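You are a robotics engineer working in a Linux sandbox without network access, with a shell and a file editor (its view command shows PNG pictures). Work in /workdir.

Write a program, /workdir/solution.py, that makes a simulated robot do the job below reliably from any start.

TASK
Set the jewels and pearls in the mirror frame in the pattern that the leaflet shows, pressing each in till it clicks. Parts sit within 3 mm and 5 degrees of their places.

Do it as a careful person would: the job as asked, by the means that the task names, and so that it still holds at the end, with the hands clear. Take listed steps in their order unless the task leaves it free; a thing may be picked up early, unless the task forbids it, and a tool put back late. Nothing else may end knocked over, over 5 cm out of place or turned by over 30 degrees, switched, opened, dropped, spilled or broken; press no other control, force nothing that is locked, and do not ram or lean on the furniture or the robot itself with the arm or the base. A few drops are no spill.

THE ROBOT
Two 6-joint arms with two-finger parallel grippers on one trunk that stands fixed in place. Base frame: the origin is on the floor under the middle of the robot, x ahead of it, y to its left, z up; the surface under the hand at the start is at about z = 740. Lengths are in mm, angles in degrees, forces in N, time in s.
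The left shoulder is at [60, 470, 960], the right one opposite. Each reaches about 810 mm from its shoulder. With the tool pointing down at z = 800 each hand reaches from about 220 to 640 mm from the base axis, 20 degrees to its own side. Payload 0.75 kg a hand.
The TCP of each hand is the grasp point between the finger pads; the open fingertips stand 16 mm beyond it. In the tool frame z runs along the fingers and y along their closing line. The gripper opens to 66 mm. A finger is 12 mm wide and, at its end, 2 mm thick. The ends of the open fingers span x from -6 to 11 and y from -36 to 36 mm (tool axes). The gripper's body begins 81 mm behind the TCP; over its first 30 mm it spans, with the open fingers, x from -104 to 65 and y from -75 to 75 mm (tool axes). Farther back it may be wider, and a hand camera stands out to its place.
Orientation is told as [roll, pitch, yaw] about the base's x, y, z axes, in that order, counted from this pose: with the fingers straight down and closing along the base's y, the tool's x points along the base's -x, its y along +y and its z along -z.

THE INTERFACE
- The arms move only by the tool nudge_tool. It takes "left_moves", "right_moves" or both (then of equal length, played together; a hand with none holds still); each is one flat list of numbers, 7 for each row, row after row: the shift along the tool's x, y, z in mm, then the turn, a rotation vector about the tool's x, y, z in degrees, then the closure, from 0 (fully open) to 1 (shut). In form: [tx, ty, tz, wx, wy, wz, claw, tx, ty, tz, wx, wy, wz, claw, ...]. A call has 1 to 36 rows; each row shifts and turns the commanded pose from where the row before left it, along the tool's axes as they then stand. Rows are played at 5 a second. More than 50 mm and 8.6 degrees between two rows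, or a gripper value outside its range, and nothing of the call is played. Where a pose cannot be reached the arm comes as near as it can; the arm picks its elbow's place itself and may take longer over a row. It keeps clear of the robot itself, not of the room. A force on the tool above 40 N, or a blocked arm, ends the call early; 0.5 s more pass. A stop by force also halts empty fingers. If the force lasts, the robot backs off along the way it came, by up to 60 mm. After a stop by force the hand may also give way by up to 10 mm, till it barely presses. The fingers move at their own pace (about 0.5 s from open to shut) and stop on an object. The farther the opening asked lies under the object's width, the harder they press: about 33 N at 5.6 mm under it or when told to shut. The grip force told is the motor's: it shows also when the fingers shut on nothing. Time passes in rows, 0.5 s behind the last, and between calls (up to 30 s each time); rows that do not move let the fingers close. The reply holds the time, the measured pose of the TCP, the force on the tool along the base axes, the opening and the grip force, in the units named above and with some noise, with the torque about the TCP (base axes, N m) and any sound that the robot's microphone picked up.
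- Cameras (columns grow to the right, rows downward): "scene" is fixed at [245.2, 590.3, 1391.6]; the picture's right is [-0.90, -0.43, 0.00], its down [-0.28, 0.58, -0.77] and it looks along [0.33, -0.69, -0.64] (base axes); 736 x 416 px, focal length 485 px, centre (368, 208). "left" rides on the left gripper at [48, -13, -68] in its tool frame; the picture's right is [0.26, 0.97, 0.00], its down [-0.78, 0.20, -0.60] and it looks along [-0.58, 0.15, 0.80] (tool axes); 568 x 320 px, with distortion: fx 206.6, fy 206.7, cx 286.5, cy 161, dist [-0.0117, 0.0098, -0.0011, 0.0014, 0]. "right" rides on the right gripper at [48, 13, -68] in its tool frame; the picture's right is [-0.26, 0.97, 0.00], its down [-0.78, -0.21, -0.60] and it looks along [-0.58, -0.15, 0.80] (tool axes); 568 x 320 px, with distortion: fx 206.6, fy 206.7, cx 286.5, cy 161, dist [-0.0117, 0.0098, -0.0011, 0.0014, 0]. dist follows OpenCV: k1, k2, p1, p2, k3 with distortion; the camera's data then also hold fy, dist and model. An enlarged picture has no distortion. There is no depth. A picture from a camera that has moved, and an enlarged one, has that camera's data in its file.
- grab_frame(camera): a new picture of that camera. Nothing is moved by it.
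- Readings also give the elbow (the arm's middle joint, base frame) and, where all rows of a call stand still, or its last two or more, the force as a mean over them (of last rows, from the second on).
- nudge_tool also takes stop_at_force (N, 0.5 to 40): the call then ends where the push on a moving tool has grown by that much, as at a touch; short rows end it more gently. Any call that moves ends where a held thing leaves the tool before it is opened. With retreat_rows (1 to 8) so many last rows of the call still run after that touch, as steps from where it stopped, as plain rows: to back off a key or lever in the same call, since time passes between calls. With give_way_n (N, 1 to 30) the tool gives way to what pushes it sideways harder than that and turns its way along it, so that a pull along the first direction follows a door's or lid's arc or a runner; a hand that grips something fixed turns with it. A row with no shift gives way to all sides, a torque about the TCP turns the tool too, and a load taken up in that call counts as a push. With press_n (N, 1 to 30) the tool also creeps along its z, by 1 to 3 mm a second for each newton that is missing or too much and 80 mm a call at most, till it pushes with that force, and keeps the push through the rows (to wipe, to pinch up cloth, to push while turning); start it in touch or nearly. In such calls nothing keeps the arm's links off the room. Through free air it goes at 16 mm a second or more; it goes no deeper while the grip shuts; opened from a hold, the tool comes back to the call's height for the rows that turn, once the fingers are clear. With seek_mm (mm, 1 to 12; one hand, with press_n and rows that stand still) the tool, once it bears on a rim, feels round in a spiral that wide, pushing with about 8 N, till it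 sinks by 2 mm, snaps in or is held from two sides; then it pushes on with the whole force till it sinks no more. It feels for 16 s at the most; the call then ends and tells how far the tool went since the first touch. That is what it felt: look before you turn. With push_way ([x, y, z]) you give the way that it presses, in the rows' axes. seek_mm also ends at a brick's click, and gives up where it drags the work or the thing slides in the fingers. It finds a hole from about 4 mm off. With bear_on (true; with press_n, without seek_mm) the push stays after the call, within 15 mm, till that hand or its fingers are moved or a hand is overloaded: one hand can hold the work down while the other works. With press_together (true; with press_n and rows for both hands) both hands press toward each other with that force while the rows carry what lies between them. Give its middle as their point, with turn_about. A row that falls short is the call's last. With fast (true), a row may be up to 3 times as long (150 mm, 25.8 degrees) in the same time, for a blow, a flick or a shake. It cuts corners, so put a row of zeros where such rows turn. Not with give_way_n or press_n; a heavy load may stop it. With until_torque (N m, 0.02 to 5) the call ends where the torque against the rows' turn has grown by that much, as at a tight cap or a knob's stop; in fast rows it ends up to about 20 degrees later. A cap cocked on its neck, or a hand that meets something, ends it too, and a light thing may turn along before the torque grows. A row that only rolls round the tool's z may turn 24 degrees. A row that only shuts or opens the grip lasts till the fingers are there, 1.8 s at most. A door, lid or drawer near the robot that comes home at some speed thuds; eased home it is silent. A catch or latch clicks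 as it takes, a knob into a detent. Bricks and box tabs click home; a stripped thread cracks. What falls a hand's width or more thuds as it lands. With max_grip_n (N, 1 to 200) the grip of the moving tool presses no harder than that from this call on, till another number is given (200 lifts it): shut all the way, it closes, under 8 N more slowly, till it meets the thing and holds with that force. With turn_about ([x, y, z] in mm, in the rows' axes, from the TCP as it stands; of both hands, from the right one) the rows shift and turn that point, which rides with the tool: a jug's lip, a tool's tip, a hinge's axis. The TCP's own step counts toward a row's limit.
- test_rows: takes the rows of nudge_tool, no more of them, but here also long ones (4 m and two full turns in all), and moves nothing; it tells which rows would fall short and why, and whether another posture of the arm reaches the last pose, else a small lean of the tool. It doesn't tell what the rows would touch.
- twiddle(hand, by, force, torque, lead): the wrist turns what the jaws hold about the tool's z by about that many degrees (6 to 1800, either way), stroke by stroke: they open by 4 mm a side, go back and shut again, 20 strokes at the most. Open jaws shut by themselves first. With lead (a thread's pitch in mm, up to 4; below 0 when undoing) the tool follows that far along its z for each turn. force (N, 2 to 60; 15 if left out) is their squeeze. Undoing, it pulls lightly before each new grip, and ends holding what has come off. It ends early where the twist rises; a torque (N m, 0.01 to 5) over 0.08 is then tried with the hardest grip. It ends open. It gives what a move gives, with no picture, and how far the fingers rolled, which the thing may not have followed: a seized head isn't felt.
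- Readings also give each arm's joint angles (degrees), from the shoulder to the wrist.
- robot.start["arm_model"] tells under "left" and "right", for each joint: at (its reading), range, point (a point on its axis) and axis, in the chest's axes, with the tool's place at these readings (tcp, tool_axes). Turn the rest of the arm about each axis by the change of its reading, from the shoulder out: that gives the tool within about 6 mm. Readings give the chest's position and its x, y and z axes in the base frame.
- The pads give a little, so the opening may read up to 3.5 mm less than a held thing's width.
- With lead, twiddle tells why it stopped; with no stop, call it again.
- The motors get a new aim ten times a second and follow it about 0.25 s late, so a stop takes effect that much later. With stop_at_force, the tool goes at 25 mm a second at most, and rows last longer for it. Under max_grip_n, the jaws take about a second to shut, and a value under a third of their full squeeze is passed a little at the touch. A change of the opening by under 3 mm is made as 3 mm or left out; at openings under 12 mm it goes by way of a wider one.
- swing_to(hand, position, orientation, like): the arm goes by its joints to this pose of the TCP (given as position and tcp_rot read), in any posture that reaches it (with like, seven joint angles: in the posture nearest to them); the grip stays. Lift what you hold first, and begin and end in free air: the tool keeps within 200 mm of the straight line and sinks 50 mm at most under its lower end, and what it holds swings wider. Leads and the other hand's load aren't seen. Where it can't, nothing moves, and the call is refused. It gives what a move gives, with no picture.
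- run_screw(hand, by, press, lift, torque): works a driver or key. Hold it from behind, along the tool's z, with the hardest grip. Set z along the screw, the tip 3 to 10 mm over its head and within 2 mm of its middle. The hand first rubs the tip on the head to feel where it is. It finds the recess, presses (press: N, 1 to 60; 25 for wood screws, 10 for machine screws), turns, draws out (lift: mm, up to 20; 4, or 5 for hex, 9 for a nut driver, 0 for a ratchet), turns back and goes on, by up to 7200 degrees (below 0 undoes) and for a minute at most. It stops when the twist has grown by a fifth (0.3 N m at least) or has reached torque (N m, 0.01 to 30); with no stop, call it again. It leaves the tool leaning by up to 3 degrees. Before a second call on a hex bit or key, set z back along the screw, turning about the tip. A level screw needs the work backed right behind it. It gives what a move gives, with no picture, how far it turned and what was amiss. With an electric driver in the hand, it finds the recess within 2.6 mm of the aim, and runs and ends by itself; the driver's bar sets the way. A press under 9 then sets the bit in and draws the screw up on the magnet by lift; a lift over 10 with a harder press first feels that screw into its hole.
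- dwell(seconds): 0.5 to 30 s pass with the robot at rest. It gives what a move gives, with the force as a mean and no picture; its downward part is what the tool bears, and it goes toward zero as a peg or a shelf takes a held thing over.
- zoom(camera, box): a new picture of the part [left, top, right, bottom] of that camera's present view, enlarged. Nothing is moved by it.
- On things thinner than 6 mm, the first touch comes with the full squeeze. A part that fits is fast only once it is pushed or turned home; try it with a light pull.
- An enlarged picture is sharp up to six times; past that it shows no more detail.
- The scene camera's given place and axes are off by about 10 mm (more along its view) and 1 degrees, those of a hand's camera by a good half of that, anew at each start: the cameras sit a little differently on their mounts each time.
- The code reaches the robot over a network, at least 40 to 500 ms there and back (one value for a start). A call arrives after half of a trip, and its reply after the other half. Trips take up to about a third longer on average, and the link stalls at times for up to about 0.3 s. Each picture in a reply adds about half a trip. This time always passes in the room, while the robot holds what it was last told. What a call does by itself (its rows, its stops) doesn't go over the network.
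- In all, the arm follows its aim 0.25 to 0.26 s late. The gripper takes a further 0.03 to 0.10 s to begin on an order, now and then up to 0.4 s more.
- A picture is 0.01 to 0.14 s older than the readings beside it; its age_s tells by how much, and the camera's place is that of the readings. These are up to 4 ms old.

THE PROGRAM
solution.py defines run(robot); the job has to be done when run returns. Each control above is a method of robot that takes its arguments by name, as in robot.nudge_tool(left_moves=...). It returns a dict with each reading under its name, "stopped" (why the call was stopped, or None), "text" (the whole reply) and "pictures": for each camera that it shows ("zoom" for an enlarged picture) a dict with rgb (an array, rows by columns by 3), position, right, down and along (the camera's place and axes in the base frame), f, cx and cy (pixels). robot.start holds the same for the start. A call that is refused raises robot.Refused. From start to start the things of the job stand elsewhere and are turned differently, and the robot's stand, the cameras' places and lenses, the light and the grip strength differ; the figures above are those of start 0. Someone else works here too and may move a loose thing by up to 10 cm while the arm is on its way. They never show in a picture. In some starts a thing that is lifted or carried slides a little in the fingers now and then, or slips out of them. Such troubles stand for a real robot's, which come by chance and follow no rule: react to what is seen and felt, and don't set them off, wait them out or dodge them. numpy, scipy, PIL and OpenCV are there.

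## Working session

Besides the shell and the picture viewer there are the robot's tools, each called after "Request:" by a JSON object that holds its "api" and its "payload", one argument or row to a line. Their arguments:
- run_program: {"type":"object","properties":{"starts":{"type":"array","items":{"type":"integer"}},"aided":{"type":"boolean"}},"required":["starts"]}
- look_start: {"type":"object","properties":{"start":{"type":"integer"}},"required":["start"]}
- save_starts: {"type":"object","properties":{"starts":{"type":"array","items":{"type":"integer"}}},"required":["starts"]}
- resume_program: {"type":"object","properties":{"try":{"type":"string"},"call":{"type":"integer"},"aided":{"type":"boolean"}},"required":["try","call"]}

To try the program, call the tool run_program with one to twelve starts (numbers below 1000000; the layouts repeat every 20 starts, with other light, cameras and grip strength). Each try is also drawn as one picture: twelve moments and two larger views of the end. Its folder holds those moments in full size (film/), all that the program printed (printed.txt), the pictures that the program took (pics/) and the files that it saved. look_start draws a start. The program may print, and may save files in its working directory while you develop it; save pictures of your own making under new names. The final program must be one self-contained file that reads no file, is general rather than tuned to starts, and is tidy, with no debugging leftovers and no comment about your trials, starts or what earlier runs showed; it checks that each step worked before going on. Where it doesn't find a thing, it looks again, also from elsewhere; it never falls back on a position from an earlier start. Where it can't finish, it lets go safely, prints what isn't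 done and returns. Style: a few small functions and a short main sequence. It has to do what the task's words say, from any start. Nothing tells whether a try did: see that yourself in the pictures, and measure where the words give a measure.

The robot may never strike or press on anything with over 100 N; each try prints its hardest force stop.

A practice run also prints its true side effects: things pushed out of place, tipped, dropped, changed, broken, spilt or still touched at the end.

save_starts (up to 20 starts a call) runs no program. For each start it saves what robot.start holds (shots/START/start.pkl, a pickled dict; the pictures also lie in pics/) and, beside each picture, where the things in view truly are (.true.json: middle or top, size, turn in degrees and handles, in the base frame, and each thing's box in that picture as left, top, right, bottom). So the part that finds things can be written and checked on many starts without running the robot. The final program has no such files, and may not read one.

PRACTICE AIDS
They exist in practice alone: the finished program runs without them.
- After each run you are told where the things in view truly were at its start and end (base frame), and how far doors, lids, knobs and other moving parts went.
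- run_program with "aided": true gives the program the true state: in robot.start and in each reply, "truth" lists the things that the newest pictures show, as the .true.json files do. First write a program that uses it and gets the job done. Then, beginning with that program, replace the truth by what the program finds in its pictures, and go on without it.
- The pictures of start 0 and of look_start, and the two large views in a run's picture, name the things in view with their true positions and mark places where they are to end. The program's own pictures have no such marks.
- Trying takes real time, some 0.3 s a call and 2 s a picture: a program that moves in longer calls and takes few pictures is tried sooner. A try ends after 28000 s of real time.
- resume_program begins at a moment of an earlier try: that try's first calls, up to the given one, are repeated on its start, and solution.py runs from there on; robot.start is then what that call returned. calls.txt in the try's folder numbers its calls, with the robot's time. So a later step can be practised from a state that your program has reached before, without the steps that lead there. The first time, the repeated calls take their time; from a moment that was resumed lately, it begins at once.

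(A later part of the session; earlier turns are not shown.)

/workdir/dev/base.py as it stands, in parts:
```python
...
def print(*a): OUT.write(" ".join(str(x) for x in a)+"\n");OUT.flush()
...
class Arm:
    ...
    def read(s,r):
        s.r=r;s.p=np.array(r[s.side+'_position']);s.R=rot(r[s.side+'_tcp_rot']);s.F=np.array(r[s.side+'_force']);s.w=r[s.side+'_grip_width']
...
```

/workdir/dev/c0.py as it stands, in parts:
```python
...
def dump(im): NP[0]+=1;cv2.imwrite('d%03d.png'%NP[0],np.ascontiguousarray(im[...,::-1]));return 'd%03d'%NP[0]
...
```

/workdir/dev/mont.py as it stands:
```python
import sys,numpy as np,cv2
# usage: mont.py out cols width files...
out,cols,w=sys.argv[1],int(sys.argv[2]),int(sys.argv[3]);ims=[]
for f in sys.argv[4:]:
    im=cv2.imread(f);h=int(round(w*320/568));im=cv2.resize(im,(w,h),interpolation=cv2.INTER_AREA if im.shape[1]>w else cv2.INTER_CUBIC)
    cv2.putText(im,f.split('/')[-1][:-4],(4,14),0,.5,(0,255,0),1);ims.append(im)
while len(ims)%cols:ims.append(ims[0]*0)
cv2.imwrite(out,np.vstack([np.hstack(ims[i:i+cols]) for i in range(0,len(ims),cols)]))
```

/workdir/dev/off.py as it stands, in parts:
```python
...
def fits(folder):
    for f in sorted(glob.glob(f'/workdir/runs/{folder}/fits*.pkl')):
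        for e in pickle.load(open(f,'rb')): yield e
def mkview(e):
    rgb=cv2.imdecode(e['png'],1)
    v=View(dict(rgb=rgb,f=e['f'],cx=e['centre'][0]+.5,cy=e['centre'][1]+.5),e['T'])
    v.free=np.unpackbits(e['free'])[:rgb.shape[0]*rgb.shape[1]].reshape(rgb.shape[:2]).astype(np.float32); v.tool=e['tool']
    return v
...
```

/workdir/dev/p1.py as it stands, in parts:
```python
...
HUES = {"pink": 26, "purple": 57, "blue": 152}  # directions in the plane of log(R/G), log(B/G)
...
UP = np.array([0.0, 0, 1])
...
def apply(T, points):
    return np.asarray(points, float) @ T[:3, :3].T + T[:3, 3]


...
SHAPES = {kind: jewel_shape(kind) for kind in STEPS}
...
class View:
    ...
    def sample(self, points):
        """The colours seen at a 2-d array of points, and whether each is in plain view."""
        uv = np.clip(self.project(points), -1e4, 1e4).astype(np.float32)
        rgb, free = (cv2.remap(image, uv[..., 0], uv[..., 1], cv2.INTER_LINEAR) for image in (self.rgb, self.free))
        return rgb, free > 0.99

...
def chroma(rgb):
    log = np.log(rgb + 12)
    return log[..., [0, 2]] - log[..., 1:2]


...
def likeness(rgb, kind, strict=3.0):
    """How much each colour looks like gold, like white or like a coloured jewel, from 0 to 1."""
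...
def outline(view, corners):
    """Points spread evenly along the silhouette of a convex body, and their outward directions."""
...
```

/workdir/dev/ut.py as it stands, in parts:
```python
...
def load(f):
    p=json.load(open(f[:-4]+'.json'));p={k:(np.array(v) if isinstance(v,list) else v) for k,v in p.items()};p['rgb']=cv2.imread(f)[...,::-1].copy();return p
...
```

```bash
cd /workdir; grep -v '^\.' runs/022_start152/out.txt | awk '/===== .* pearl/{c++} c>=1' | cut -c1-260 | head -120
```

```text
===== right pearl [ 619.7 -235.4] (2, -1)
   spot 11 [('pe', 619, -236), ('bl', 556, -175)] d052
   jewel [ 619.  -238.4  750.7] [-0.1 -2.8 -1.1 -0.1 -0.1 -1. ] 0.43 in hand [11.1 -2.7 79.9] d053 
take pearl 56.55 (28 az38 t28) (29 az56 t28)
   jewel [ 617.7 -237.5  751.2] [-1.3  0.9  0.5  0.   0.1 -0.1] 0.47 in hand [27.3 -0.3 42.8] d054 
   miss [ -3.7  -3.6 -26.6  -0.8   1.7  -0.5]
   jewel [ 617.6 -237.6  751.3] [-0.1 -0.1  0.1  0.1 -0.  -0.1] 0.51 in hand [10.7  0.6 21.8] d055 
   miss [-1.4 -0.4 -0.1  0.1  0.2 -0.1]
   jewel [ 617.8 -237.8  751.4] [ 0.2 -0.2  0.1  0.  -0.   0.1] 0.42 in hand [10.1  0.  21.1] d056 
   jewel [573.5 -28.5 777.1] [-0.   0.   0.1  0.   0.   0. ] 0.45 in hand [10.1  0.1 21. ] d057 
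   frame [0.1 1.1 0.1 0.2 0.2 0.4] glare 0.18 0.55 d058
   foot [ 2.7  0.9 11.2] [-0.7 -0.1] aside [-0.3  0.8  0.   0.4 -0.   0.4] grip height [-0.  -0.1  5.7]
   jewel [572.1 -29.5 769.6] [-0.  -0.1 -0.1  0.  -0.  -0. ] 0.45 in hand [10.2  0.  21.1] d059 
   frame [-0.2  0.2  0.2  0.2  0.  -0.1] glare 0.00 0.48 d060
   foot [1.  0.3 3.7] [-0.3 -0.1] aside [-0.1  0.3  0.   0.  -0.  -0.4] grip height [ 0.  -0.   5.7]
   touched [ 1.1  0.1 -2. ]
   sunk [ 1.4  0.6 -2.3] 
   pressed True 
RESULT (2, -1) True 
===== left pearl [620.9 153. ] (0, -2)
   spot 11 [('pe', 620, 153), ('bl', 587, 158)] d061
   jewel [584.5 160.1 753.2] [-35.8   7.3   1.6  -0.3  -0.   -0.5] 0.53 in hand [ 46.5 -19.5  79.6] d062 
take pearl 76.70 (38 az-61 t34) (39 az-51 t34)
   jewel [586.  159.6 753.6] [ 1.4 -0.5  0.4  0.1  0.   0.4] 0.37 in hand [19.5 -2.8 31.6] d063 
   miss [ -3.3   0.4 -13.2   1.    1.1   0. ]
   jewel [586.  159.4 753. ] [ 0.1 -0.2 -0.6 -0.   0.1  0. ] 0.33 in hand [12.3 -0.9 22.1] d064 
   miss [-1.6  1.1 -1.2  0.   0.4  0.1]
   jewel [586.4 159.8 752.5] [ 0.4  0.5 -0.5 -0.   0.1 -0.1] 0.33 in hand [11.9  0.6 23.1] d065 
   miss [ 0.1  1.1 -1.8 -0.1  0.1 -0.2]
   jewel [587.1 158.5 751.8] [ 0.8 -1.4 -0.7  0.1  0.2 -3.4] 0.31 in hand [10.1  0.7 23.9] d066 
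   jewel [501.2 -73.6 776.7] [ 0.1 -0.  -0.2  0.1  0.2 -0.1] 0.37 in hand [10.2  0.8 24.1] d067 
   frame [ 0.5  0.7  1.3 -0.1 -0.2  0.1] glare 0.12 0.48 d068
   foot [ 6.2 -0.5  9.7] [-0.1  0.1] aside [-4.6 -1.9  0.  -0.5 -0.4 -0.2] grip height [-1.8  1.7  8.2]
   jewel [495.  -75.  771.7] [ 0.  -0.1 -0.1 -0.1  0.1 -0.1] 0.45 in hand [10.2  0.7 24.3] d069 
   frame [-0.4 -0.  -0.2  0.3  0.1 -0. ] glare 0.03 0.53 d070
   foot [ 1.3 -1.7  6.2] [-0.2  0.7] aside [-0.3  0.2  0.   0.3 -0.  -0.3] grip height [-1.9  1.7  8.4]
   touched [ 0.8 -0.7 -2. ]
   sunk [ 1.2 -1.  -2.4] 
   pressed False 
   frame [-0.7  0.2  0.5  0.2 -0.2 -0.1] glare 0.15 0.51 d071
   pressed home False d072
   frame [ 0.3  0.5  0.2  0.1 -0.1 -0.1] glare 0.17 0.52 d073
   pressed home False d074
   frame [ 0.2  0.4 -0.1  0.2 -0.3  0. ] glare 0.17 0.53 d075
   pressed home False d076
===== aside 2.37 pearl [493.5 -74.4 762.2] [ 618.4 -297.7  751.2]
   spot 10 [('bl', 550, -174)] d077
   jewel [492.8 -72.6 762.6] [0.2 1.2 0.3 4.1 6.1 0.7] 0.34 in hand [ 4.1  2.  56.7] d078 
take pearl 8.10 (4 az58 t6) (4 az17 t6)
   jewel [492.8 -73.  762.6] [ 0.1 -0.4  0.   0.1  0.2  0. ] 0.32 in hand [ 8.9 -3.4 36.1] d079 
   miss [ -0.1  -3.3 -14.   -0.5   0.7  -0.1]
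   jewel [492.8 -73.3 762.7] [ 0.  -0.4  0.   0.1  0.2 -0.1] 0.29 in hand [ 5.6  0.1 24.1] d080 
   miss [-0.8 -0.9 -1.3 -0.2  0.7  0.1]
   jewel [492.8 -73.3 762.9] [-0.  -0.   0.2 -0.   0.  -0.5] 0.32 in hand [ 4.5 -0.1 22.3] d081 
RESULT (0, -2) False 
===== right pearl [ 618.4 -297.7] (0, -2)
   spot 11 [('bl', 621, -299)] d082
   jewel [ 622.5 -297.1  750. ] [ 4.   0.6 -1.2 -0.1 -0.3  2.5] 0.41 in hand [ 0.2 -3.3 66.3] d083 
take pearl 2.37 (1 az17 t2) (1 az42 t2)
   jewel [ 622.6 -297.2  749.5] [ 0.  -0.1 -0.5  0.2 -0.3  0.4] 0.43 in hand [ 8.  -1.4 40.9] d084 
   miss [ -3.1  -2.5 -18.4  -0.2   0.8  -0. ]
   jewel [ 622.4 -297.   749.9] [-0.2  0.2  0.4 -0.1 -0.1 -0.2] 0.43 in hand [ 5.9 -0.5 23.5] d085 
   miss [-2.4 -1.3 -1.  -0.4  0.5  0. ]
   jewel [ 622.4 -297.   749.7] [-0.1  0.  -0.2 -0.1 -0.2 -0.3] 0.50 in hand [ 2.6 -0.6 19.8] d086 
   miss [ 0.5 -0.4  2.8 -0.  -0.5 -0.3]
   jewel [ 622.6 -297.   749.7] [ 0.3  0.   0.1 -0.  -0.1 -0.2] 0.48 in hand [ 3.2  0.2 21.7] d087 
   miss [-0.3  0.1  0.9 -0.  -0.3 -0.1]
   jewel [ 622.9 -297.1  749.5] [ 0.2 -0.1 -0.2 -0.1 -0.1 -0.7] 0.51 in hand [ 3.1 -0.2 21.7] d088 
   jewel [497.  -74.9 777. ] [ 0.1  0.1  0.1  0.1 -0.1  0.1] 0.34 in hand [ 2.9 -0.2 21.6] d089 
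   frame [ 0.6  0.3 -0.2 -0.  -0.   0.1] glare 0.09 0.52 d090
   foot [ 3.5 -0.4 11.4] [-0.5 -0.1] aside [-0.9  2.4  0.   0.7 -0.3  0.3] grip height [-4.6 -1.1  5.5]
   jewel [494.5 -73.1 771.3] [ 0.  -0.  -0.1 -0.  -0.   0. ] 0.31 in hand [ 2.9 -0.3 21.6] d091 
   frame [ 0.1  0.2 -0.3 -0.  -0.1 -0.2] glare 0.00 0.58 d092
   foot [1.2 1.4 5.9] [-0.4 -0.6] aside [ 0.3 -0.2  0.  -0.2 -0.  -0.1] grip height [-4.6 -1.   5.5]
   touched [ 0.6  1.  -2.5]
   sunk [ 1.1  0.7 -4.6] 
   pressed False 
   frame [ 0.2  0.1 -0.2  0.1 -0.   0.1] glare 0.16 0.51 d093
   pressed home False d094
   frame [ 0.1  0.2  0.1  0.2 -0.1 -0.1] glare 0.15 0.52 d095
   pressed home False d096
   frame [ 0.5  0.4 -0.   0.1  0.1  0. ] glare 0.16 0.51 d097
   pressed home False d098
===== aside 10.37 pearl [494.5 -74.1 762.2] [ 617.6 -237.6  751.3]
   spot 11 [('bl', 550, -175)] d099
   jewel [493.5 -72.6 763.2] [-0.1  0.4  0.9  7.2  5.2 -1. ] 0.36 in hand [ 2.5  2.  61.9] d100 
take pearl 11.03 (6 az58 t8) (5 az23 t8)
   jewel [493.4 -72.9 763. ] [-0.1 -0.3 -0.2  0.2  0.3  0. ] 0.30 in hand [17.4 -4.2 49.6] d101 
   miss [ -3.   -4.8 -29.   -1.7   1.4   0.5]
   jewel [493.4 -72.3 763.3] [-0.   0.5  0.3  0.   0.1  0. ] 0.27 in hand [ 5.7  0.1 23. ] d102 
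   miss [-0.5 -0.6 -0.2 -0.1  0.3 -0. ]
   jewel [493.3 -72.5 763.3] [-0.  -0.1  0.   0.1  0.1  1.2] 0.27 in hand [ 5.6  0.5 22.6] d103 
RESULT (0, -2) False 
===== right pearl [ 617.6 -237.6] (0, -2)
   spot 11 [('bl', 620, -239)] d104
   jewel [ 620.5 -237.7  749.7] [ 2.8 -0.2 -1.6  0.1 -0.1 -0. ] 0.45 in hand [ 1.9 -4.6 69.9] d105 
take pearl 10.37 (5 az23 t8) (5 az42 t8)
   jewel [ 620.6 -238.   749.5] [ 0.1 -0.3 -0.2  0.3  0.  -0.1] 0.47 in hand [12.5 -1.2 39.9] d106 
   miss [ -3.7  -2.9 -17.9  -0.2   1.4   0. ]
   jewel [ 620.7 -238.2  749.9] [ 0.2 -0.3  0.5  0.2 -0.  -0.1] 0.50 in hand [ 5.8  0.7 22.4] d107 
   miss [-1.1  0.2  0.4  0.2  0.5 -0. ]
   jewel [ 620.8 -238.4  749.9] [ 0.1 -0.2 -0.1  0.1  0.  -0.3] 0.43 in hand [ 5.5 -0.2 22.1] d108 
   jewel [498.2 -70.2 787.5] [ 0.   0.1  0.2  0.1  0.  -0.1] 0.37 in hand [ 5.4 -0.2 21.9] d109 
   frame [ 0.3  0.2 -0.2  0.1 -0.1 -0.1] glare 0.02 0.52 d110
   foot [ 4.5  4.  22. ] [-1.6 -1.2] aside [ 0.6  0.   0.   0.1 -0.1  0.3] grip height [-2.8 -1.   5.5]
   jewel [495.2 -74.1 769.3] [-0.1  0.  -0.1  0.   0.1  0. ] 0.29 in hand [ 5.4 -0.1 22. ] d111 
   frame [ 0.   0.3 -0.2 -0.  -0.1  0. ] glare 0.00 0.54 d112
   foot [1.3 0.2 3.9] [-0.  -0.5] aside [-0.4  0.6  0.  -0.2 -0.3 -0.1] grip height [-2.7 -1.   5.7]
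   touched [ 1.   0.2 -2.2]
   sunk [ 1.3  0.8 -4.8] 
   pressed False 
   frame [ 0.1  0.   0.1  0.  -0.1 -0. ] glare 0.15 0.51 d113
   pressed home False d114
   frame [ 0.3 -0.1 -0.2  0.1  0.1  0. ] glare 0.14 0.52 d115
   pressed home False d116
   frame [ 0.1  0.3 -0.   0.1 -0.   0. ] glare 0.15 0.52 d117
   pressed home False d118
===== aside 4.77 pearl [494.9 -73.9 762.1] [ 618.4 -297.7  751.2]
   spot 11 [('bl', 550, -175)] d119
   jewel [495.5 -74.9 762.4] [-0.2 -0.2  0.2 -5.2 -4.8  1.1] 0.34 in hand [ 6.2 -2.1 59.4] d120 
```

```bash
cd /workdir && grep -n 'spot' runs/022_start152/out.txt | cut -c1-420
```

```text
93:   spot 13 [('pu', 489, 211), ('pu', 554, 155), ('pu', 618, 216), ('pu', 623, -290), ('pe', 554, 215), ('pe', 619, 155), ('pe', 624, -239), ('pi', 494, -300), ('pi', 560, -293), ('bl', 489, 155), ('bl', 496, -236), ('bl', 558, -237), ('bl', 557, -177)] d012
94:   spot 16 [('pu', 489, 215), ('pu', 554, 155), ('pu', 618, 216), ('pe', 553, 275), ('pe', 554, 215), ('pe', 619, 155), ('pe', 618, 275), ('pi', 488, 272), ('bl', 489, 155)] d013
95:   spot 16 [('pu', 624, -299), ('pe', 624, -239), ('pi', 494, -300), ('pi', 559, -299), ('bl', 496, -236), ('bl', 558, -237), ('bl', 557, -177)] d014
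98:   spot 16 [('pu', 494, 217), ('pu', 554, 154), ('pu', 619, 209), ('pe', 558, 217), ('pe', 558, 279), ('pe', 624, 154), ('pi', 490, 272)] d015
145:   spot 15 [('pu', 619, 214), ('pe', 557, 276), ('pe', 621, 153), ('pe', 622, 278)] d025
187:   spot 13 [('pu', 490, 215), ('pe', 556, 216), ('pe', 559, 272), ('pe', 623, 278), ('pi', 489, 273)] d034
229:   spot 12 [('pu', 616, -298), ('pe', 620, -235)] d043
270:   spot 11 [('pe', 619, -236), ('bl', 556, -175)] d052
314:   spot 11 [('pe', 620, 153), ('bl', 587, 158)] d061
425:   spot 10 [('bl', 550, -174)] d077
452:   spot 11 [('bl', 621, -299)] d082
562:   spot 11 [('bl', 550, -175)] d099
588:   spot 11 [('bl', 620, -239)] d104
688:   spot 11 [('bl', 550, -175)] d119
717:   spot 12 [('bl', 622, -296)] d124
819:   spot 11 [('bl', 481, -221), ('bl', 551, -172)] d139
862:   spot 12 [('bl', 479, -219), ('bl', 541, -162), ('bl', 559, -184)] d147
867:   spot 11 [('bl', 480, -219), ('bl', 551, -173)] d149
```

```bash
cd /workdir && cat dev/off.py && cat dev/m29.py && python3 dev/mont.py /tmp/m.png 2 700 runs/022_start152/d061.jpg runs/022_start152/d062.jpg runs/022_start152/d083.jpg runs/022_start152/d078.jpg
```

```text
# offline helpers: load code + stored fits
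import pickle,sys,numpy as np,os,glob,time
os.chdir('/workdir/tmp')
exec(open('/workdir/dev/p1.py').read()+open('/workdir/dev/p2.py').read())
def note(*a): pass
np.set_printoptions(precision=1,suppress=True,linewidth=200,legacy='1.25')
def fits(folder):
    for f in sorted(glob.glob(f'/workdir/runs/{folder}/fits*.pkl')):
        for e in pickle.load(open(f,'rb')): yield e
def mkview(e):
    rgb=cv2.imdecode(e['png'],1)
    v=View(dict(rgb=rgb,f=e['f'],cx=e['centre'][0]+.5,cy=e['centre'][1]+.5),e['T'])
    v.free=np.unpackbits(e['free'])[:rgb.shape[0]*rgb.shape[1]].reshape(rgb.shape[:2]).astype(np.float32); v.tool=e['tool']
    return v
def draw(v,F,jew=(),name='a.png'):
    im=(v.raw*(0.7+0.3*v.free[...,None])).astype(np.uint8)
    pts=[(u,(255,0,0)) for o in (-1,1) for u in v.project(apply(F,RIMS[0]+o*RIMS[1]))] if F is not None else []
    for k,T in jew: pts+=[(u,(0,255,0)) for u in v.project(outline(v,apply(T,SHAPES[k]))[0])]
    for u,c in pts:
        u=np.round(u).astype(int)
        if 0<=u[0]<im.shape[1] and 0<=u[1]<im.shape[0]: im[u[1],u[0]]=c
    cv2.imwrite(name,im[...,::-1])
exec(open('/workdir/dev/off.py').read())
for d in sorted(sum((glob.glob('/workdir/runs/%s*'%a) for a in sys.argv[1:]),[])):
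    o={}
    for e in fits(d.split('/')[-1]):
        if e['name']=='frame' and (e['n'] not in o or e['out'][0]>o[e['n']]['out'][0]): o[e['n']]=e
    r=[]
    for n,e in o.items():
        if 0.25<e['out'][0]<0.38:
            g=glare(mkview(e),e['out'][1]); r.append('%d:%.2f/g%.2f%s'%(n,e['out'][0],g,'+' if e['out'][0]>=np.interp(g,(0,.25),(.36,.3)) else '-'))
    if r: print(d[-12:],*r)
```

View /tmp/m.png

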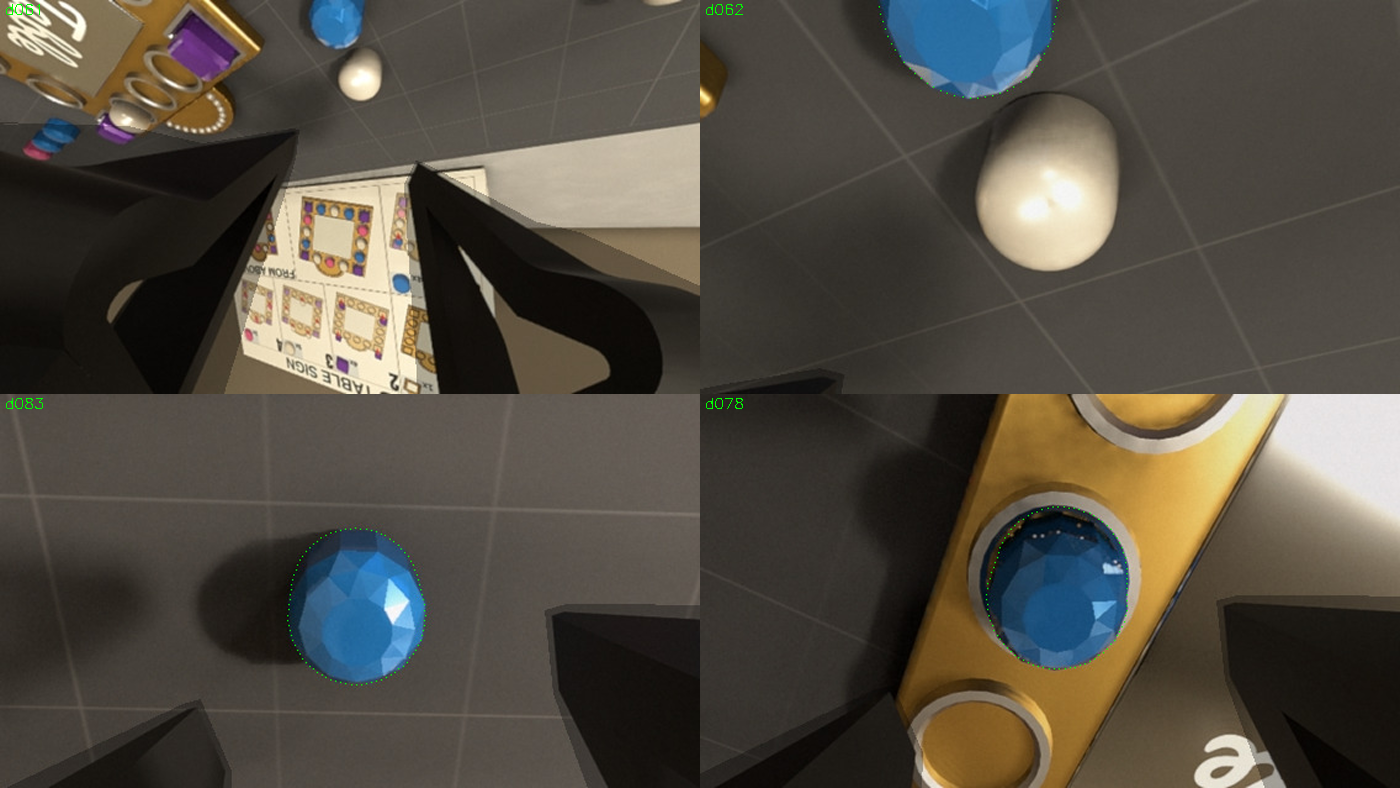

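```bash
cd /workdir && cat > dev/m30.py <<'E'
exec(open('/workdir/dev/off.py').read())
from multiprocessing import Pool
def inner(v,kind,T):
    c=apply(T,9*UP); p=outline(v,apply(T,SHAPES[kind]))[0]
    rgb,free=v.sample(np.array([c+k*(p-c) for k in (0.3,0.55,0.8)]))
    return rgb[free]
def job(d):
    r=[]
    for e in fits(d.split('/')[-1]):
        if e['name']=='jewel' and e['out'][0]>0.2:
            v=mkview(e); kind=e['args'][0]; T=e['out'][1]; rgb=inner(v,kind,T)
            if len(rgb)==0: r.append((d[-12:],e['n'],kind,e['out'][0],0,np.zeros(2),np.zeros(3),norm(e['out'][2][:3]))); continue
            r.append((d[-12:],e['n'],kind,e['out'][0],len(rgb),np.median(chroma(rgb),0),np.array([likeness(rgb,k,1.3).mean() for k in HUES]),norm(e['out'][2][:3])))
    return r
ds=sorted(sum((glob.glob('/workdir/runs/%s*'%a) for a in sys.argv[1:]),[]))
with Pool(os.cpu_count()) as p: R=sum(p.map(job,ds),[])
pickle.dump(R,open('/workdir/tmp/m30.pkl','wb'))
E
nproc; time python3 dev/m30.py 015 016 018 019 021 022
cat > dev/m31.py <<'E'
import pickle,numpy as np,cv2
R=pickle.load(open('/workdir/tmp/m30.pkl','rb'))
im=np.full((900,900,3),255,np.uint8)
col=dict(pearl=(0,0,0),pink=(180,100,255),purple=(200,0,120),blue=(255,120,0))
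for k in range(-2,3): cv2.line(im,(450+k*200,0),(450+k*200,900),(220,220,220)); cv2.line(im,(0,450+k*200),(900,450+k*200),(220,220,220))
for r in R: cv2.circle(im,(int(450+200*r[5][0]),int(450-200*r[5][1])),1,col[r[2]],-1)
cv2.imwrite('/tmp/m.png',im)
for k in col:
    a=[r for r in R if r[2]==k]; print(k,len(a),'n',np.percentile([r[4] for r in a],[0,1,50]), 'like',np.percentile([r[6] for r in a],[0,0.5,50,99.5,100],axis=0).round(2).T.tolist(), 'step',np.percentile([r[7] for r in a],[50,99,99.9,100]).round(1))
E
python3 dev/m31.py
```

```text
2
pearl 3024 n [108. 221. 267.] like [[0.0, 0.0, 0.0, 0.87, 0.93], [0.0, 0.0, 0.0, 0.32, 0.67], [0.0, 0.0, 0.0, 0.98, 1.0]] step [ 0.5  5.1 10.6 36.6]
pink 1346 n [179.   205.45 266.  ] like [[0.66, 0.82, 0.97, 1.0, 1.0], [0.0, 0.0, 0.1, 0.84, 0.9], [0.0, 0.0, 0.0, 0.0, 0.0]] step [ 0.4  4.1  9.8 19.3]
purple 1823 n [174. 214. 270.] like [[0.3, 0.43, 0.92, 1.0, 1.0], [0.82, 0.89, 1.0, 1.0, 1.0], [0.0, 0.0, 0.0, 0.0, 0.0]] step [0.9 4.  5.7 6.2]
blue 1940 n [199. 213. 265.] like [[0.0, 0.0, 0.0, 0.0, 0.01], [0.0, 0.0, 0.0, 0.02, 0.03], [0.74, 0.84, 0.96, 1.0, 1.0]] step [0.5 5.1 6.1 6.6]
real	0m22.556s
user	0m34.093s
sys	0m3.457s
```

View /tmp/m.png

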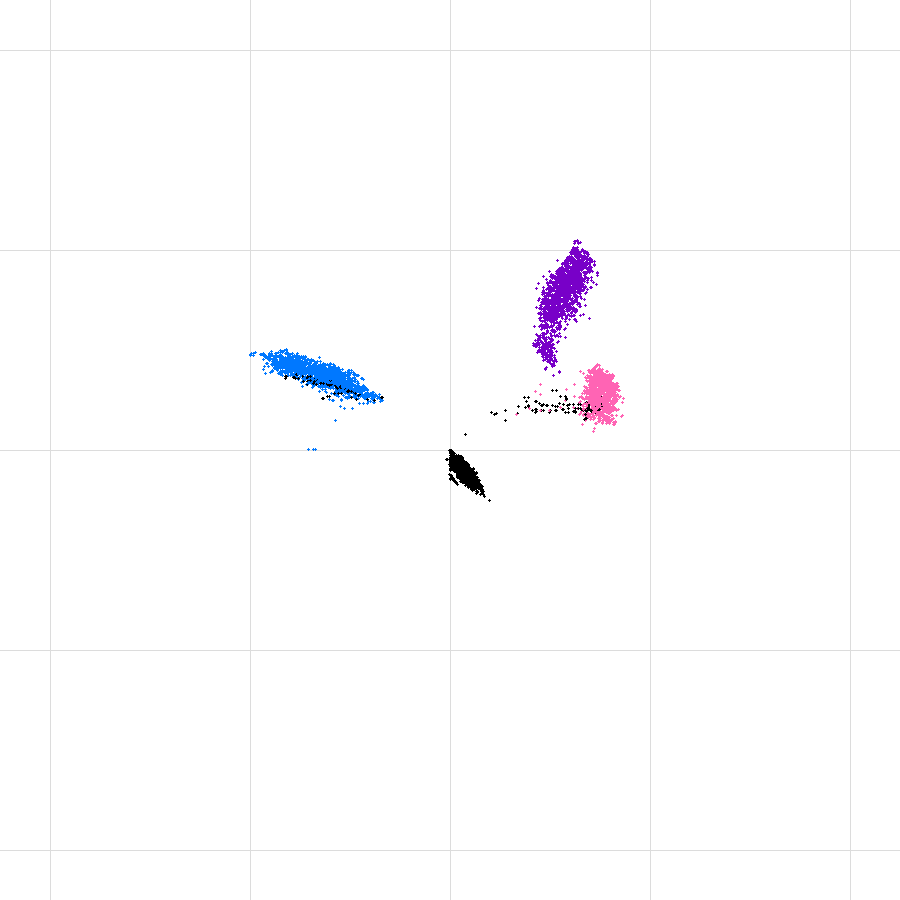

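```bash
cd /workdir && python3 - <<'E'
import pickle,numpy as np
R=pickle.load(open('/workdir/tmp/m30.pkl','rb'))
from collections import defaultdict
d=defaultdict(list)
for r in R:
    if r[2]=='pearl' and r[5][1]>0.03: d[r[0]].append(r[1])
print({k:sorted(set(v)) for k,v in d.items()})
print([(r[0],r[1],r[2],round(r[3],2),round(r[7],1)) for r in R if r[7]>8])
E
grep -v '^\.' runs/022_start140/out.txt | grep '=====\|RESULT\|spot\|pressed\|LOST' | cut -c1-330 | head -150
```

```text
{'022_start140': [111, 112, 113, 114, 115, 117, 126, 127, 128, 129, 130, 131, 133, 134, 135, 136, 137, 139, 148, 150, 151, 152, 153, 154, 156, 157, 158, 159, 160, 162, 171, 172, 173, 174, 175, 177, 178, 179, 180, 181, 183, 192, 193, 194, 195, 196, 197, 198, 200, 201, 202, 203, 204, 205, 210, 212, 221, 223, 224, 225, 226, 227], '022_start152': [62, 63, 64, 65, 66, 67, 69, 78, 79, 80, 81, 83, 84, 85, 86, 87, 88, 89, 91, 100, 101, 102, 103, 105, 106, 107, 108, 109, 111, 120, 121, 122, 123, 125, 126, 127, 128, 129, 131, 140, 141, 142, 143, 144, 145, 146, 148, 150]}
[('016_start119', 60, 'pearl', np.float64(0.46), np.float64(8.7)), ('018_start131', 132, 'pink', np.float64(0.3), np.float64(19.3)), ('018_start131', 196, 'pearl', np.float64(0.36), np.float64(18.7)), ('022_start140', 111, 'pearl', np.float64(0.51), np.float64(24.3)), ('022_start140', 150, 'pearl', np.float64(0.35), np.float64(8.2)), ('022_start140', 175, 'pearl', np.float64(0.25), np.float64(8.5)), ('022_start140', 192, 'pearl', np.float64(0.34), np.float64(8.9)), ('022_start140', 200, 'pearl', np.float64(0.36), np.float64(8.5)), ('022_start140', 200, 'pearl', np.float64(0.37), np.float64(8.5)), ('022_start140', 256, 'pink', np.float64(0.47), np.float64(9.4)), ('022_start140', 273, 'pink', np.float64(0.37), np.float64(10.1)), ('022_start152',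 62, 'pearl', np.float64(0.53), np.float64(36.6)), ('022_start152', 120, 'pearl', np.float64(0.39), np.float64(10.7)), ('022_start152', 141, 'pearl', np.float64(0.31), np.float64(8.5))]
===== slide [-71.5  11.3   0. ] [560.5  -9.3 762.6  -1.5]
===== slide [-49.5  17.7   0. ] [538.5 -15.7 763.    1.1]
===== slide [-5. -2.  0.] [494.    4.  762.4   3.5]
   spot 17 [('pu', 494, 225), ('pu', 559, 162), ('pu', 622, -296), ('pu', 625, 223), ('pe', 561, 226), ('pe', 561, 288), ('pe', 608, 445), ('pe', 623, -234), ('pe', 627, 164), ('pe', 628, 288), ('pi', 490, -294), ('pi', 493, 285), ('pi', 555, -295), ('bl', 490, -234), ('bl', 493, 163), ('bl', 556, -233), ('bl', 556, -173)] d011
   spot 16 [('pu', 494, 225), ('pu', 559, 162), ('pu', 625, 223), ('pe', 561, 226), ('pe', 561, 288), ('pe', 627, 164), ('pe', 628, 288), ('pi', 493, 285), ('bl', 493, 163)] d012
   spot 17 [('pu', 622, -296), ('pe', 384, -380), ('pe', 623, -234), ('pi', 490, -294), ('pi', 556, -295), ('bl', 490, -234), ('bl', 556, -233), ('bl', 557, -174)] d013
===== right purple [ 621.6 -296. ] (2, -2)
   spot 16 [('pu', 617, -298)] d014
   pressed True 
RESULT (2, -2) True 
===== left purple [625.5 223.1] (-2, -2)
   spot 15 [('pu', 621, 217), ('pe', 559, 283), ('pe', 621, 157), ('pe', 626, 283)] d025
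   pressed True 
RESULT (-2, -2) True 
===== left purple [559.  162.3] (2, 2)
   spot 14 [('pu', 497, 223), ('pu', 556, 157), ('pe', 561, 222), ('pe', 563, 288), ('pe', 626, 158), ('pi', 496, 273)] d035
   pressed True 
RESULT (2, 2) True 
===== left purple [497.  223.1] (-2, 2)
   spot 13 [('pu', 492, 215), ('pe', 559, 216), ('pe', 560, 275), ('pe', 628, 278), ('pi', 492, 275), ('bl', 491, 155)] d044
   pressed True 
RESULT (-2, 2) True 
===== left pearl [625.6 158.3] (0, -2)
   spot 12 [('pe', 620, 152)] d061
   pressed True 
RESULT (0, -2) True 
===== left pearl [627.6 278.2] (2, 1)
   spot 11 [('pe', 622, 274)] d070
   pressed True 
RESULT (2, 1) True 
===== left pearl [560.1 274.6] (-2, 0)
   spot 10 [('pe', 556, 213), ('pe', 557, 273)] d081
   pressed True 
RESULT (-2, 0) True 
===== left pearl [556.4 212.7] (0, 2)
   spot 9 [('pe', 557, 214)] d090
   pressed True 
RESULT (0, 2) True 
===== right pearl [ 383.7 -380.1] (2, -1)
   spot 7 [('pe', 512, -282), ('pi', 496, -302), ('bl', 573, -233)] d107
LOST  d109
RESULT (2, -1) False 
===== right pearl [ 511.8 -281.7] (2, -1)
   spot 6 [('pi', 550, -302), ('bl', 493, -243), ('bl', 561, -178)] d110
   pressed False 
   pressed home False d120
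   pressed home False d122
   pressed home False d124
===== aside 64.59 pearl [577.4 -34.  758.9] [ 621.1 -297.8  748.5]
   spot 6 [] d125
RESULT (2, -1) False 
===== right pearl [ 621.1 -297.8] (2, -1)
   spot 7 [('bl', 562, -181), ('bl', 560, -243)] d132
   pressed False 
   pressed home False d142
   pressed home False d144
   pressed home False d146
===== aside 64.07 pearl [577.2 -34.8 759. ] [ 621.1 -297.8  748.5]
   spot 7 [] d147
   spot 7 [] d149
RESULT (2, -1) False 
===== right pearl [ 621.1 -297.8] (2, -1)
   spot 7 [('bl', 560, -179)] d155
   pressed False 
   pressed home False d165
   pressed home False d167
   pressed home False d169
===== aside 64.14 pearl [577.4 -34.7 759.1] [ 625.5 -295.9  749.1]
   spot 7 [] d170
RESULT (2, -1) False 
===== right pearl [ 625.5 -295.9] (2, -1)
   spot 7 [] d176
   pressed False 
   pressed home False d186
   pressed home False d188
   pressed home False d190
===== aside 69.43 pearl [578.6 -33.6 759.1] [ 621.1 -297.8  748.5]
   spot 7 [] d191
RESULT (2, -1) False 
===== right pearl [ 621.1 -297.8] (2, -1)
   spot 8 [('pi', 617, -300), ('bl', 561, -181), ('bl', 560, -242)] d199
   pressed False 
   pressed home False d215
   pressed home False d217
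   pressed home False d219
===== aside 66.14 pearl [576.1 -36.  759.6] [ 383.7 -380.1  748.4]
   spot 8 [] d220
   spot 8 [] d222
RESULT (2, -1) False 
===== right pearl [ 383.7 -380.1] (2, -1)
   spot 7 [('pe', 386, -409), ('bl', 568, -231)] d228
LOST  d230
RESULT (2, -1) False 
   spot 8 [('pe', 607, 445), ('pe', 623, -233), ('pi', 493, 285), ('pi', 555, -295), ('bl', 490, -233), ('bl', 493, 163), ('bl', 556, -233), ('bl', 556, -173)] d231
   spot 7 [('pi', 493, 285), ('bl', 493, 163)] d232
   spot 8 [('pe', 623, -234), ('pi', 378, -374), ('pi', 556, -295), ('bl', 490, -234), ('bl', 556, -234), ('bl', 557, -174)] d233
===== right pearl [ 623.3 -233.5] (2, -1)
   spot 7 [] d234
   pressed True 
RESULT (2, -1) True 
===== right pink [ 555.6 -294.8] (2, 0)
   spot 7 [('pi', 552, -302), ('bl', 493, -240), ('bl', 555, -239), ('bl', 558, -174)] d255
   pressed True 
RESULT (2, 0) True 
===== right pink [ 378.5 -373.9] (-1, -2)
   spot 5 [] d272
   pressed True 
RESULT (-1, -2) True 
===== left pink [493.2 284.9] (-1, 2)
   spot 5 [('pi', 490, 272), ('bl', 486, 159)] d291
   pressed True 
RESULT (-1, 2) True 
===== left blue [486.2 159.3] (1, 2)
   spot 4 [('bl', 490, 154)] d302
   pressed True 
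RESULT (1, 2) True 
===== right blue [ 558.4 -173.7] (1, -2)
   spot 1 [] d313
   pressed True 
RESULT (1, -2) True 
===== slide [65.9 -8.9  0. ] [494.7  -0.4 763.    2.3]
===== slide [13.4 16.8  0. ] [547.2 -26.1 762.9   3.4]
===== slide [0.2 7.5 0. ] [560.3 -16.8 763.    3. ]
   spot 3 [('pe', 608, 445), ('bl', 491, -233), ('bl', 556, -234)] d331
   spot 2 [] d332
   spot 2 [('bl', 491, -234), ('bl', 556, -234)] d333
===== right blue [ 556.1 -233.7] (-2, 1)
   spot 1 [] d334
   pressed True 
RESULT (-2, 1) True 
===== right blue [ 490.6 -233.6] (-2, -1)
   spot 0 [] d344
   pressed True 
RESULT (-2, -1) True 
```

```bash
cd /workdir && D=runs/022_start140; python3 dev/mont.py /tmp/m.png 3 640 $D/d011.jpg $D/d013.jpg $D/d107.jpg $D/d110.jpg $D/d111.jpg $D/d132.jpg $D/d133.jpg $D/d234.jpg $D/d235.jpg $D/d272.jpg $D/d313.jpg $D/d334.jpg
```

```text
(no output)
```

View /tmp/m.png

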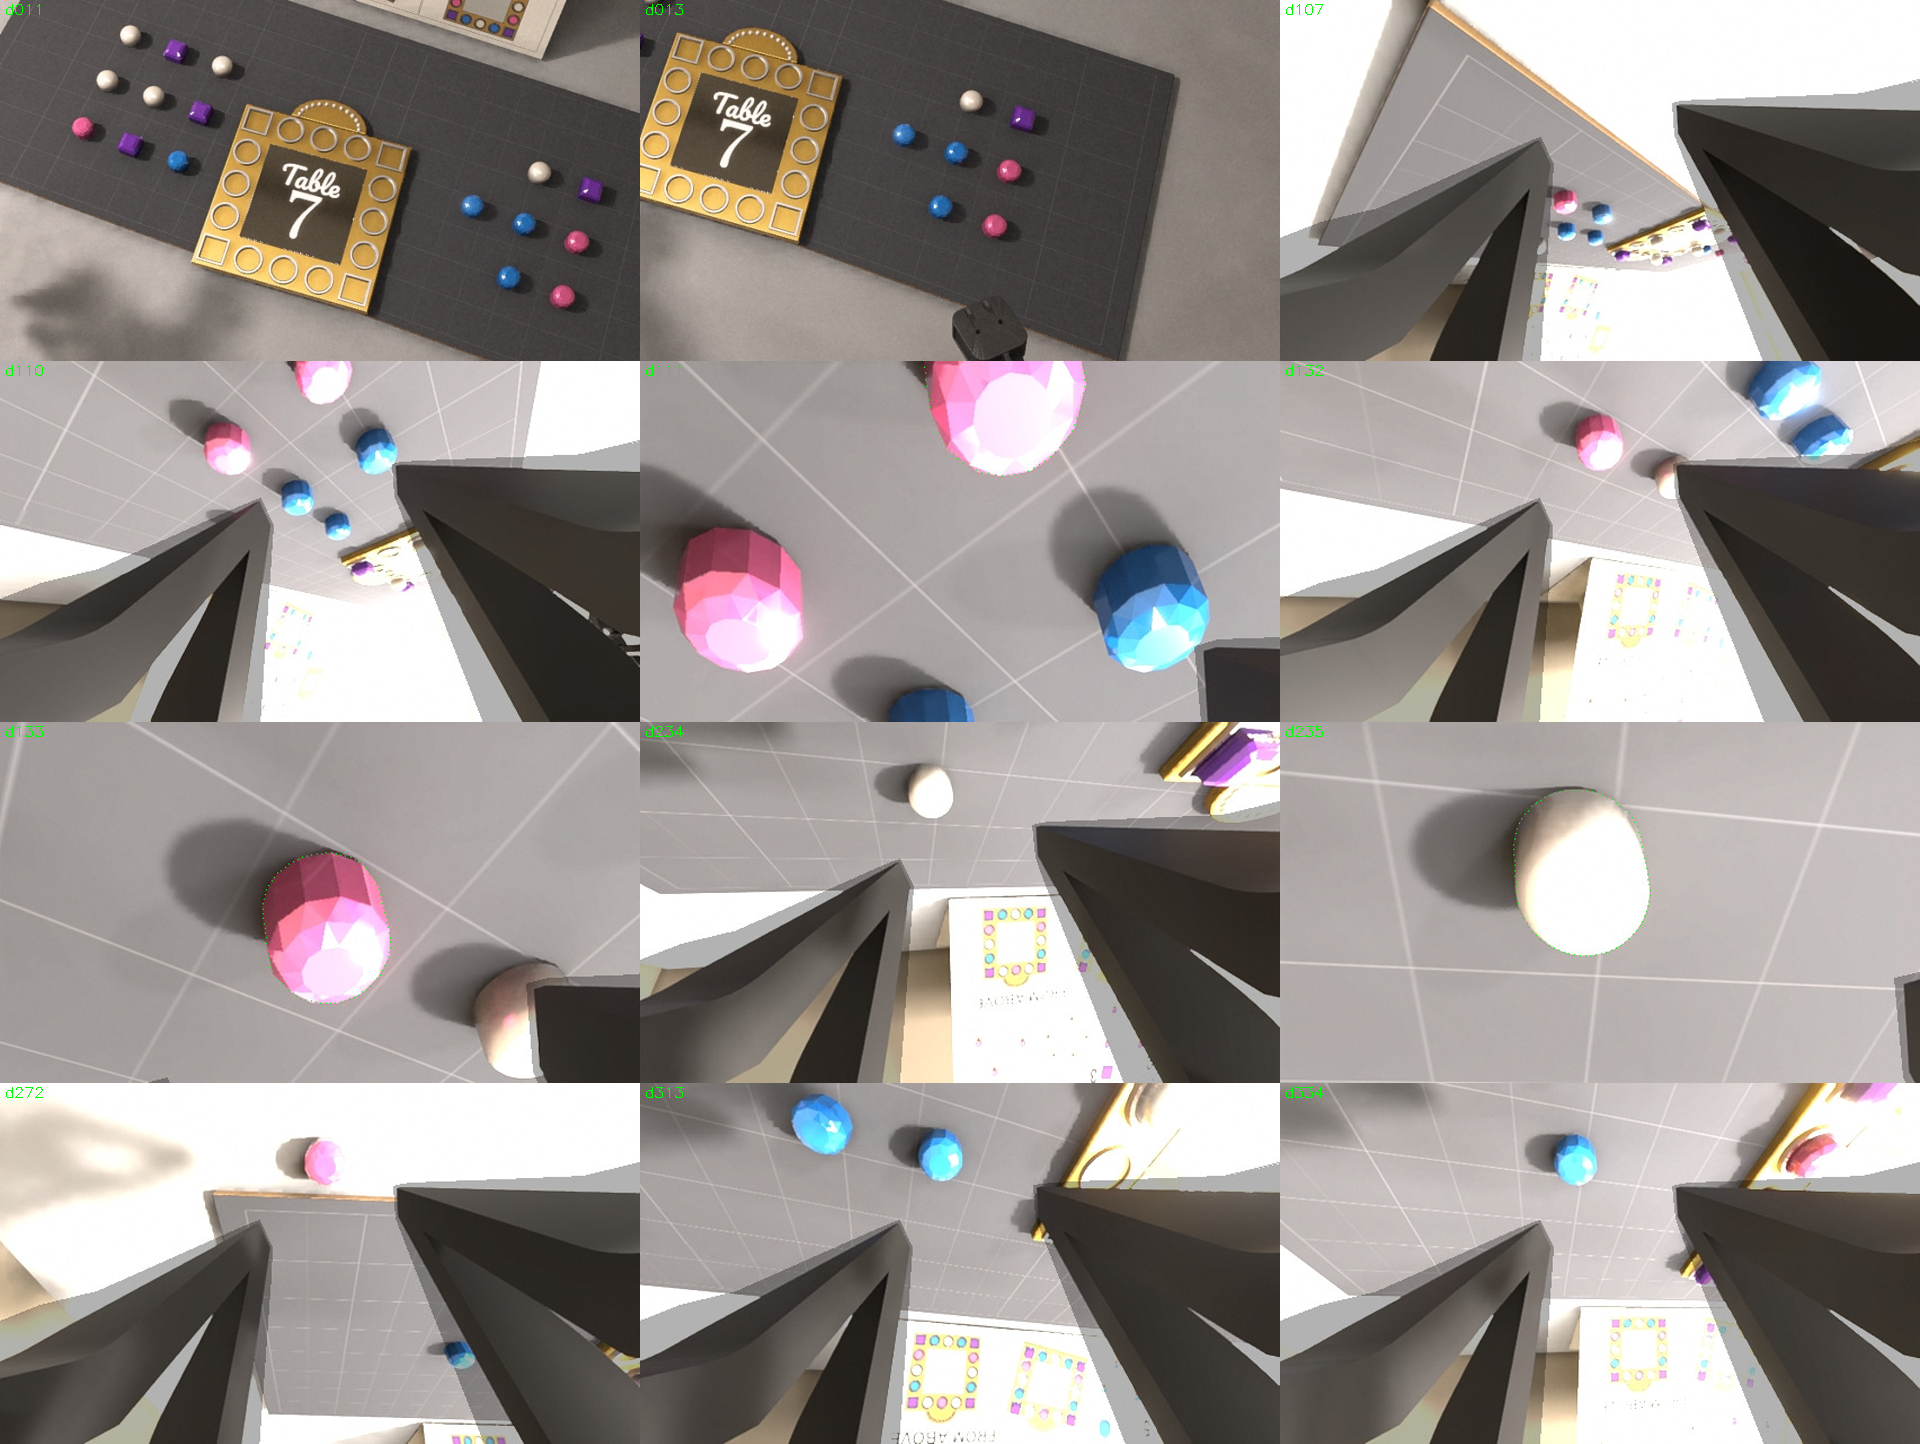

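```bash
cd /workdir && sed -i 's/np.median(chroma(rgb),0)/np.mean(chroma(rgb),0)/' dev/m30.py && python3 dev/m30.py 013 015 016 018 019 020 021 022 && python3 dev/m31.py >/dev/null && python3 - <<'E'
import pickle,numpy as np
R=pickle.load(open('/workdir/tmp/m30.pkl','rb'))
np.set_printoptions(precision=2,suppress=True,linewidth=200)
bad=lambda r: r[2]=='pearl' and ((r[0]=='022_start140' and 111<=r[1]<=227) or (r[0]=='022_start152' and r[1]>=62))
for k in ('pearl','pink','purple','blue'):
    a=[r for r in R if r[2]==k and not bad(r)]
    c=np.array([r[5] for r in a]); q=[0,.1,1,50,99,99.9,100]
    print(k,len(a),'\n ang',np.percentile(np.degrees(np.arctan2(c[:,1],c[:,0])),q),'\n mag',np.percentile(np.hypot(*c.T),q),'\n b',np.percentile(c[:,1],q),'\n maxlike',np.percentile([r[6].max() for r in a],q))
a=[r for r in R if bad(r)]; c=np.array([r[5] for r in a])
print('bad', np.sort(c[:,1])[:8], np.sort([r[6].max() for r in a])[:8])
print([(r[0],r[1],r[5],r[6]) for r in sorted((r for r in R if r[2]=='pearl' and not bad(r)),key=lambda r:-r[6].max())[:6]])
E
```

```text
pearl 3352 
 ang [-105.28  -94.93  -85.26  -58.28  -38.4   -29.88  -27.3 ] 
 mag [0.   0.01 0.02 0.11 0.25 0.3  0.31] 
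 b [-0.25 -0.24 -0.2  -0.1  -0.02 -0.01 -0.  ] 
 maxlike [0.   0.   0.   0.   0.04 0.05 0.06]
pink 1614 
 ang [ 7.71  7.8   8.86 20.09 29.11 31.82 33.57] 
 mag [0.4  0.42 0.64 0.78 0.86 0.88 0.88] 
 b [0.1  0.11 0.12 0.27 0.37 0.39 0.4 ] 
 maxlike [0.66 0.67 0.87 0.97 1.   1.   1.  ]
purple 2285 
 ang [38.92 39.94 44.46 53.43 58.64 59.63 59.8 ] 
 mag [0.62 0.66 0.7  0.94 1.13 1.15 1.17] 
 b [0.45 0.46 0.49 0.76 0.94 0.97 0.99] 
 maxlike [0.81 0.89 0.93 1.   1.   1.   1.  ]
blue 2425 
 ang [142.55 143.42 145.37 150.67 155.36 168.38 175.37] 
 mag [0.44 0.46 0.49 0.71 0.94 0.96 0.98] 
 b [0.05 0.13 0.24 0.35 0.46 0.47 0.48] 
 maxlike [0.74 0.78 0.85 0.96 1.   1.   1.  ]
bad [-0.14  0.14  0.14  0.14  0.15  0.15  0.15  0.15] [0.   0.36 0.51 0.51 0.51 0.51 0.54 0.54]
[('/013_start17', 101, array([ 0.21, -0.18], dtype=float32), array([0.06, 0.04, 0.  ])), ('/013_start17', 99, array([ 0.21, -0.18], dtype=float32), array([0.05, 0.04, 0.  ])), ('/013_start17', 97, array([ 0.2 , -0.18], dtype=float32), array([0.05, 0.03, 0.  ])), ('020_start136', 181, array([ 0.16, -0.15], dtype=float32), array([0.05, 0.03, 0.  ])), ('020_start136', 181, array([ 0.16, -0.15], dtype=float32), array([0.05, 0.03, 0.  ])), ('021_start149', 108, array([ 0.12, -0.15], dtype=float32), array([0.05, 0.04, 0.  ]))]
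```

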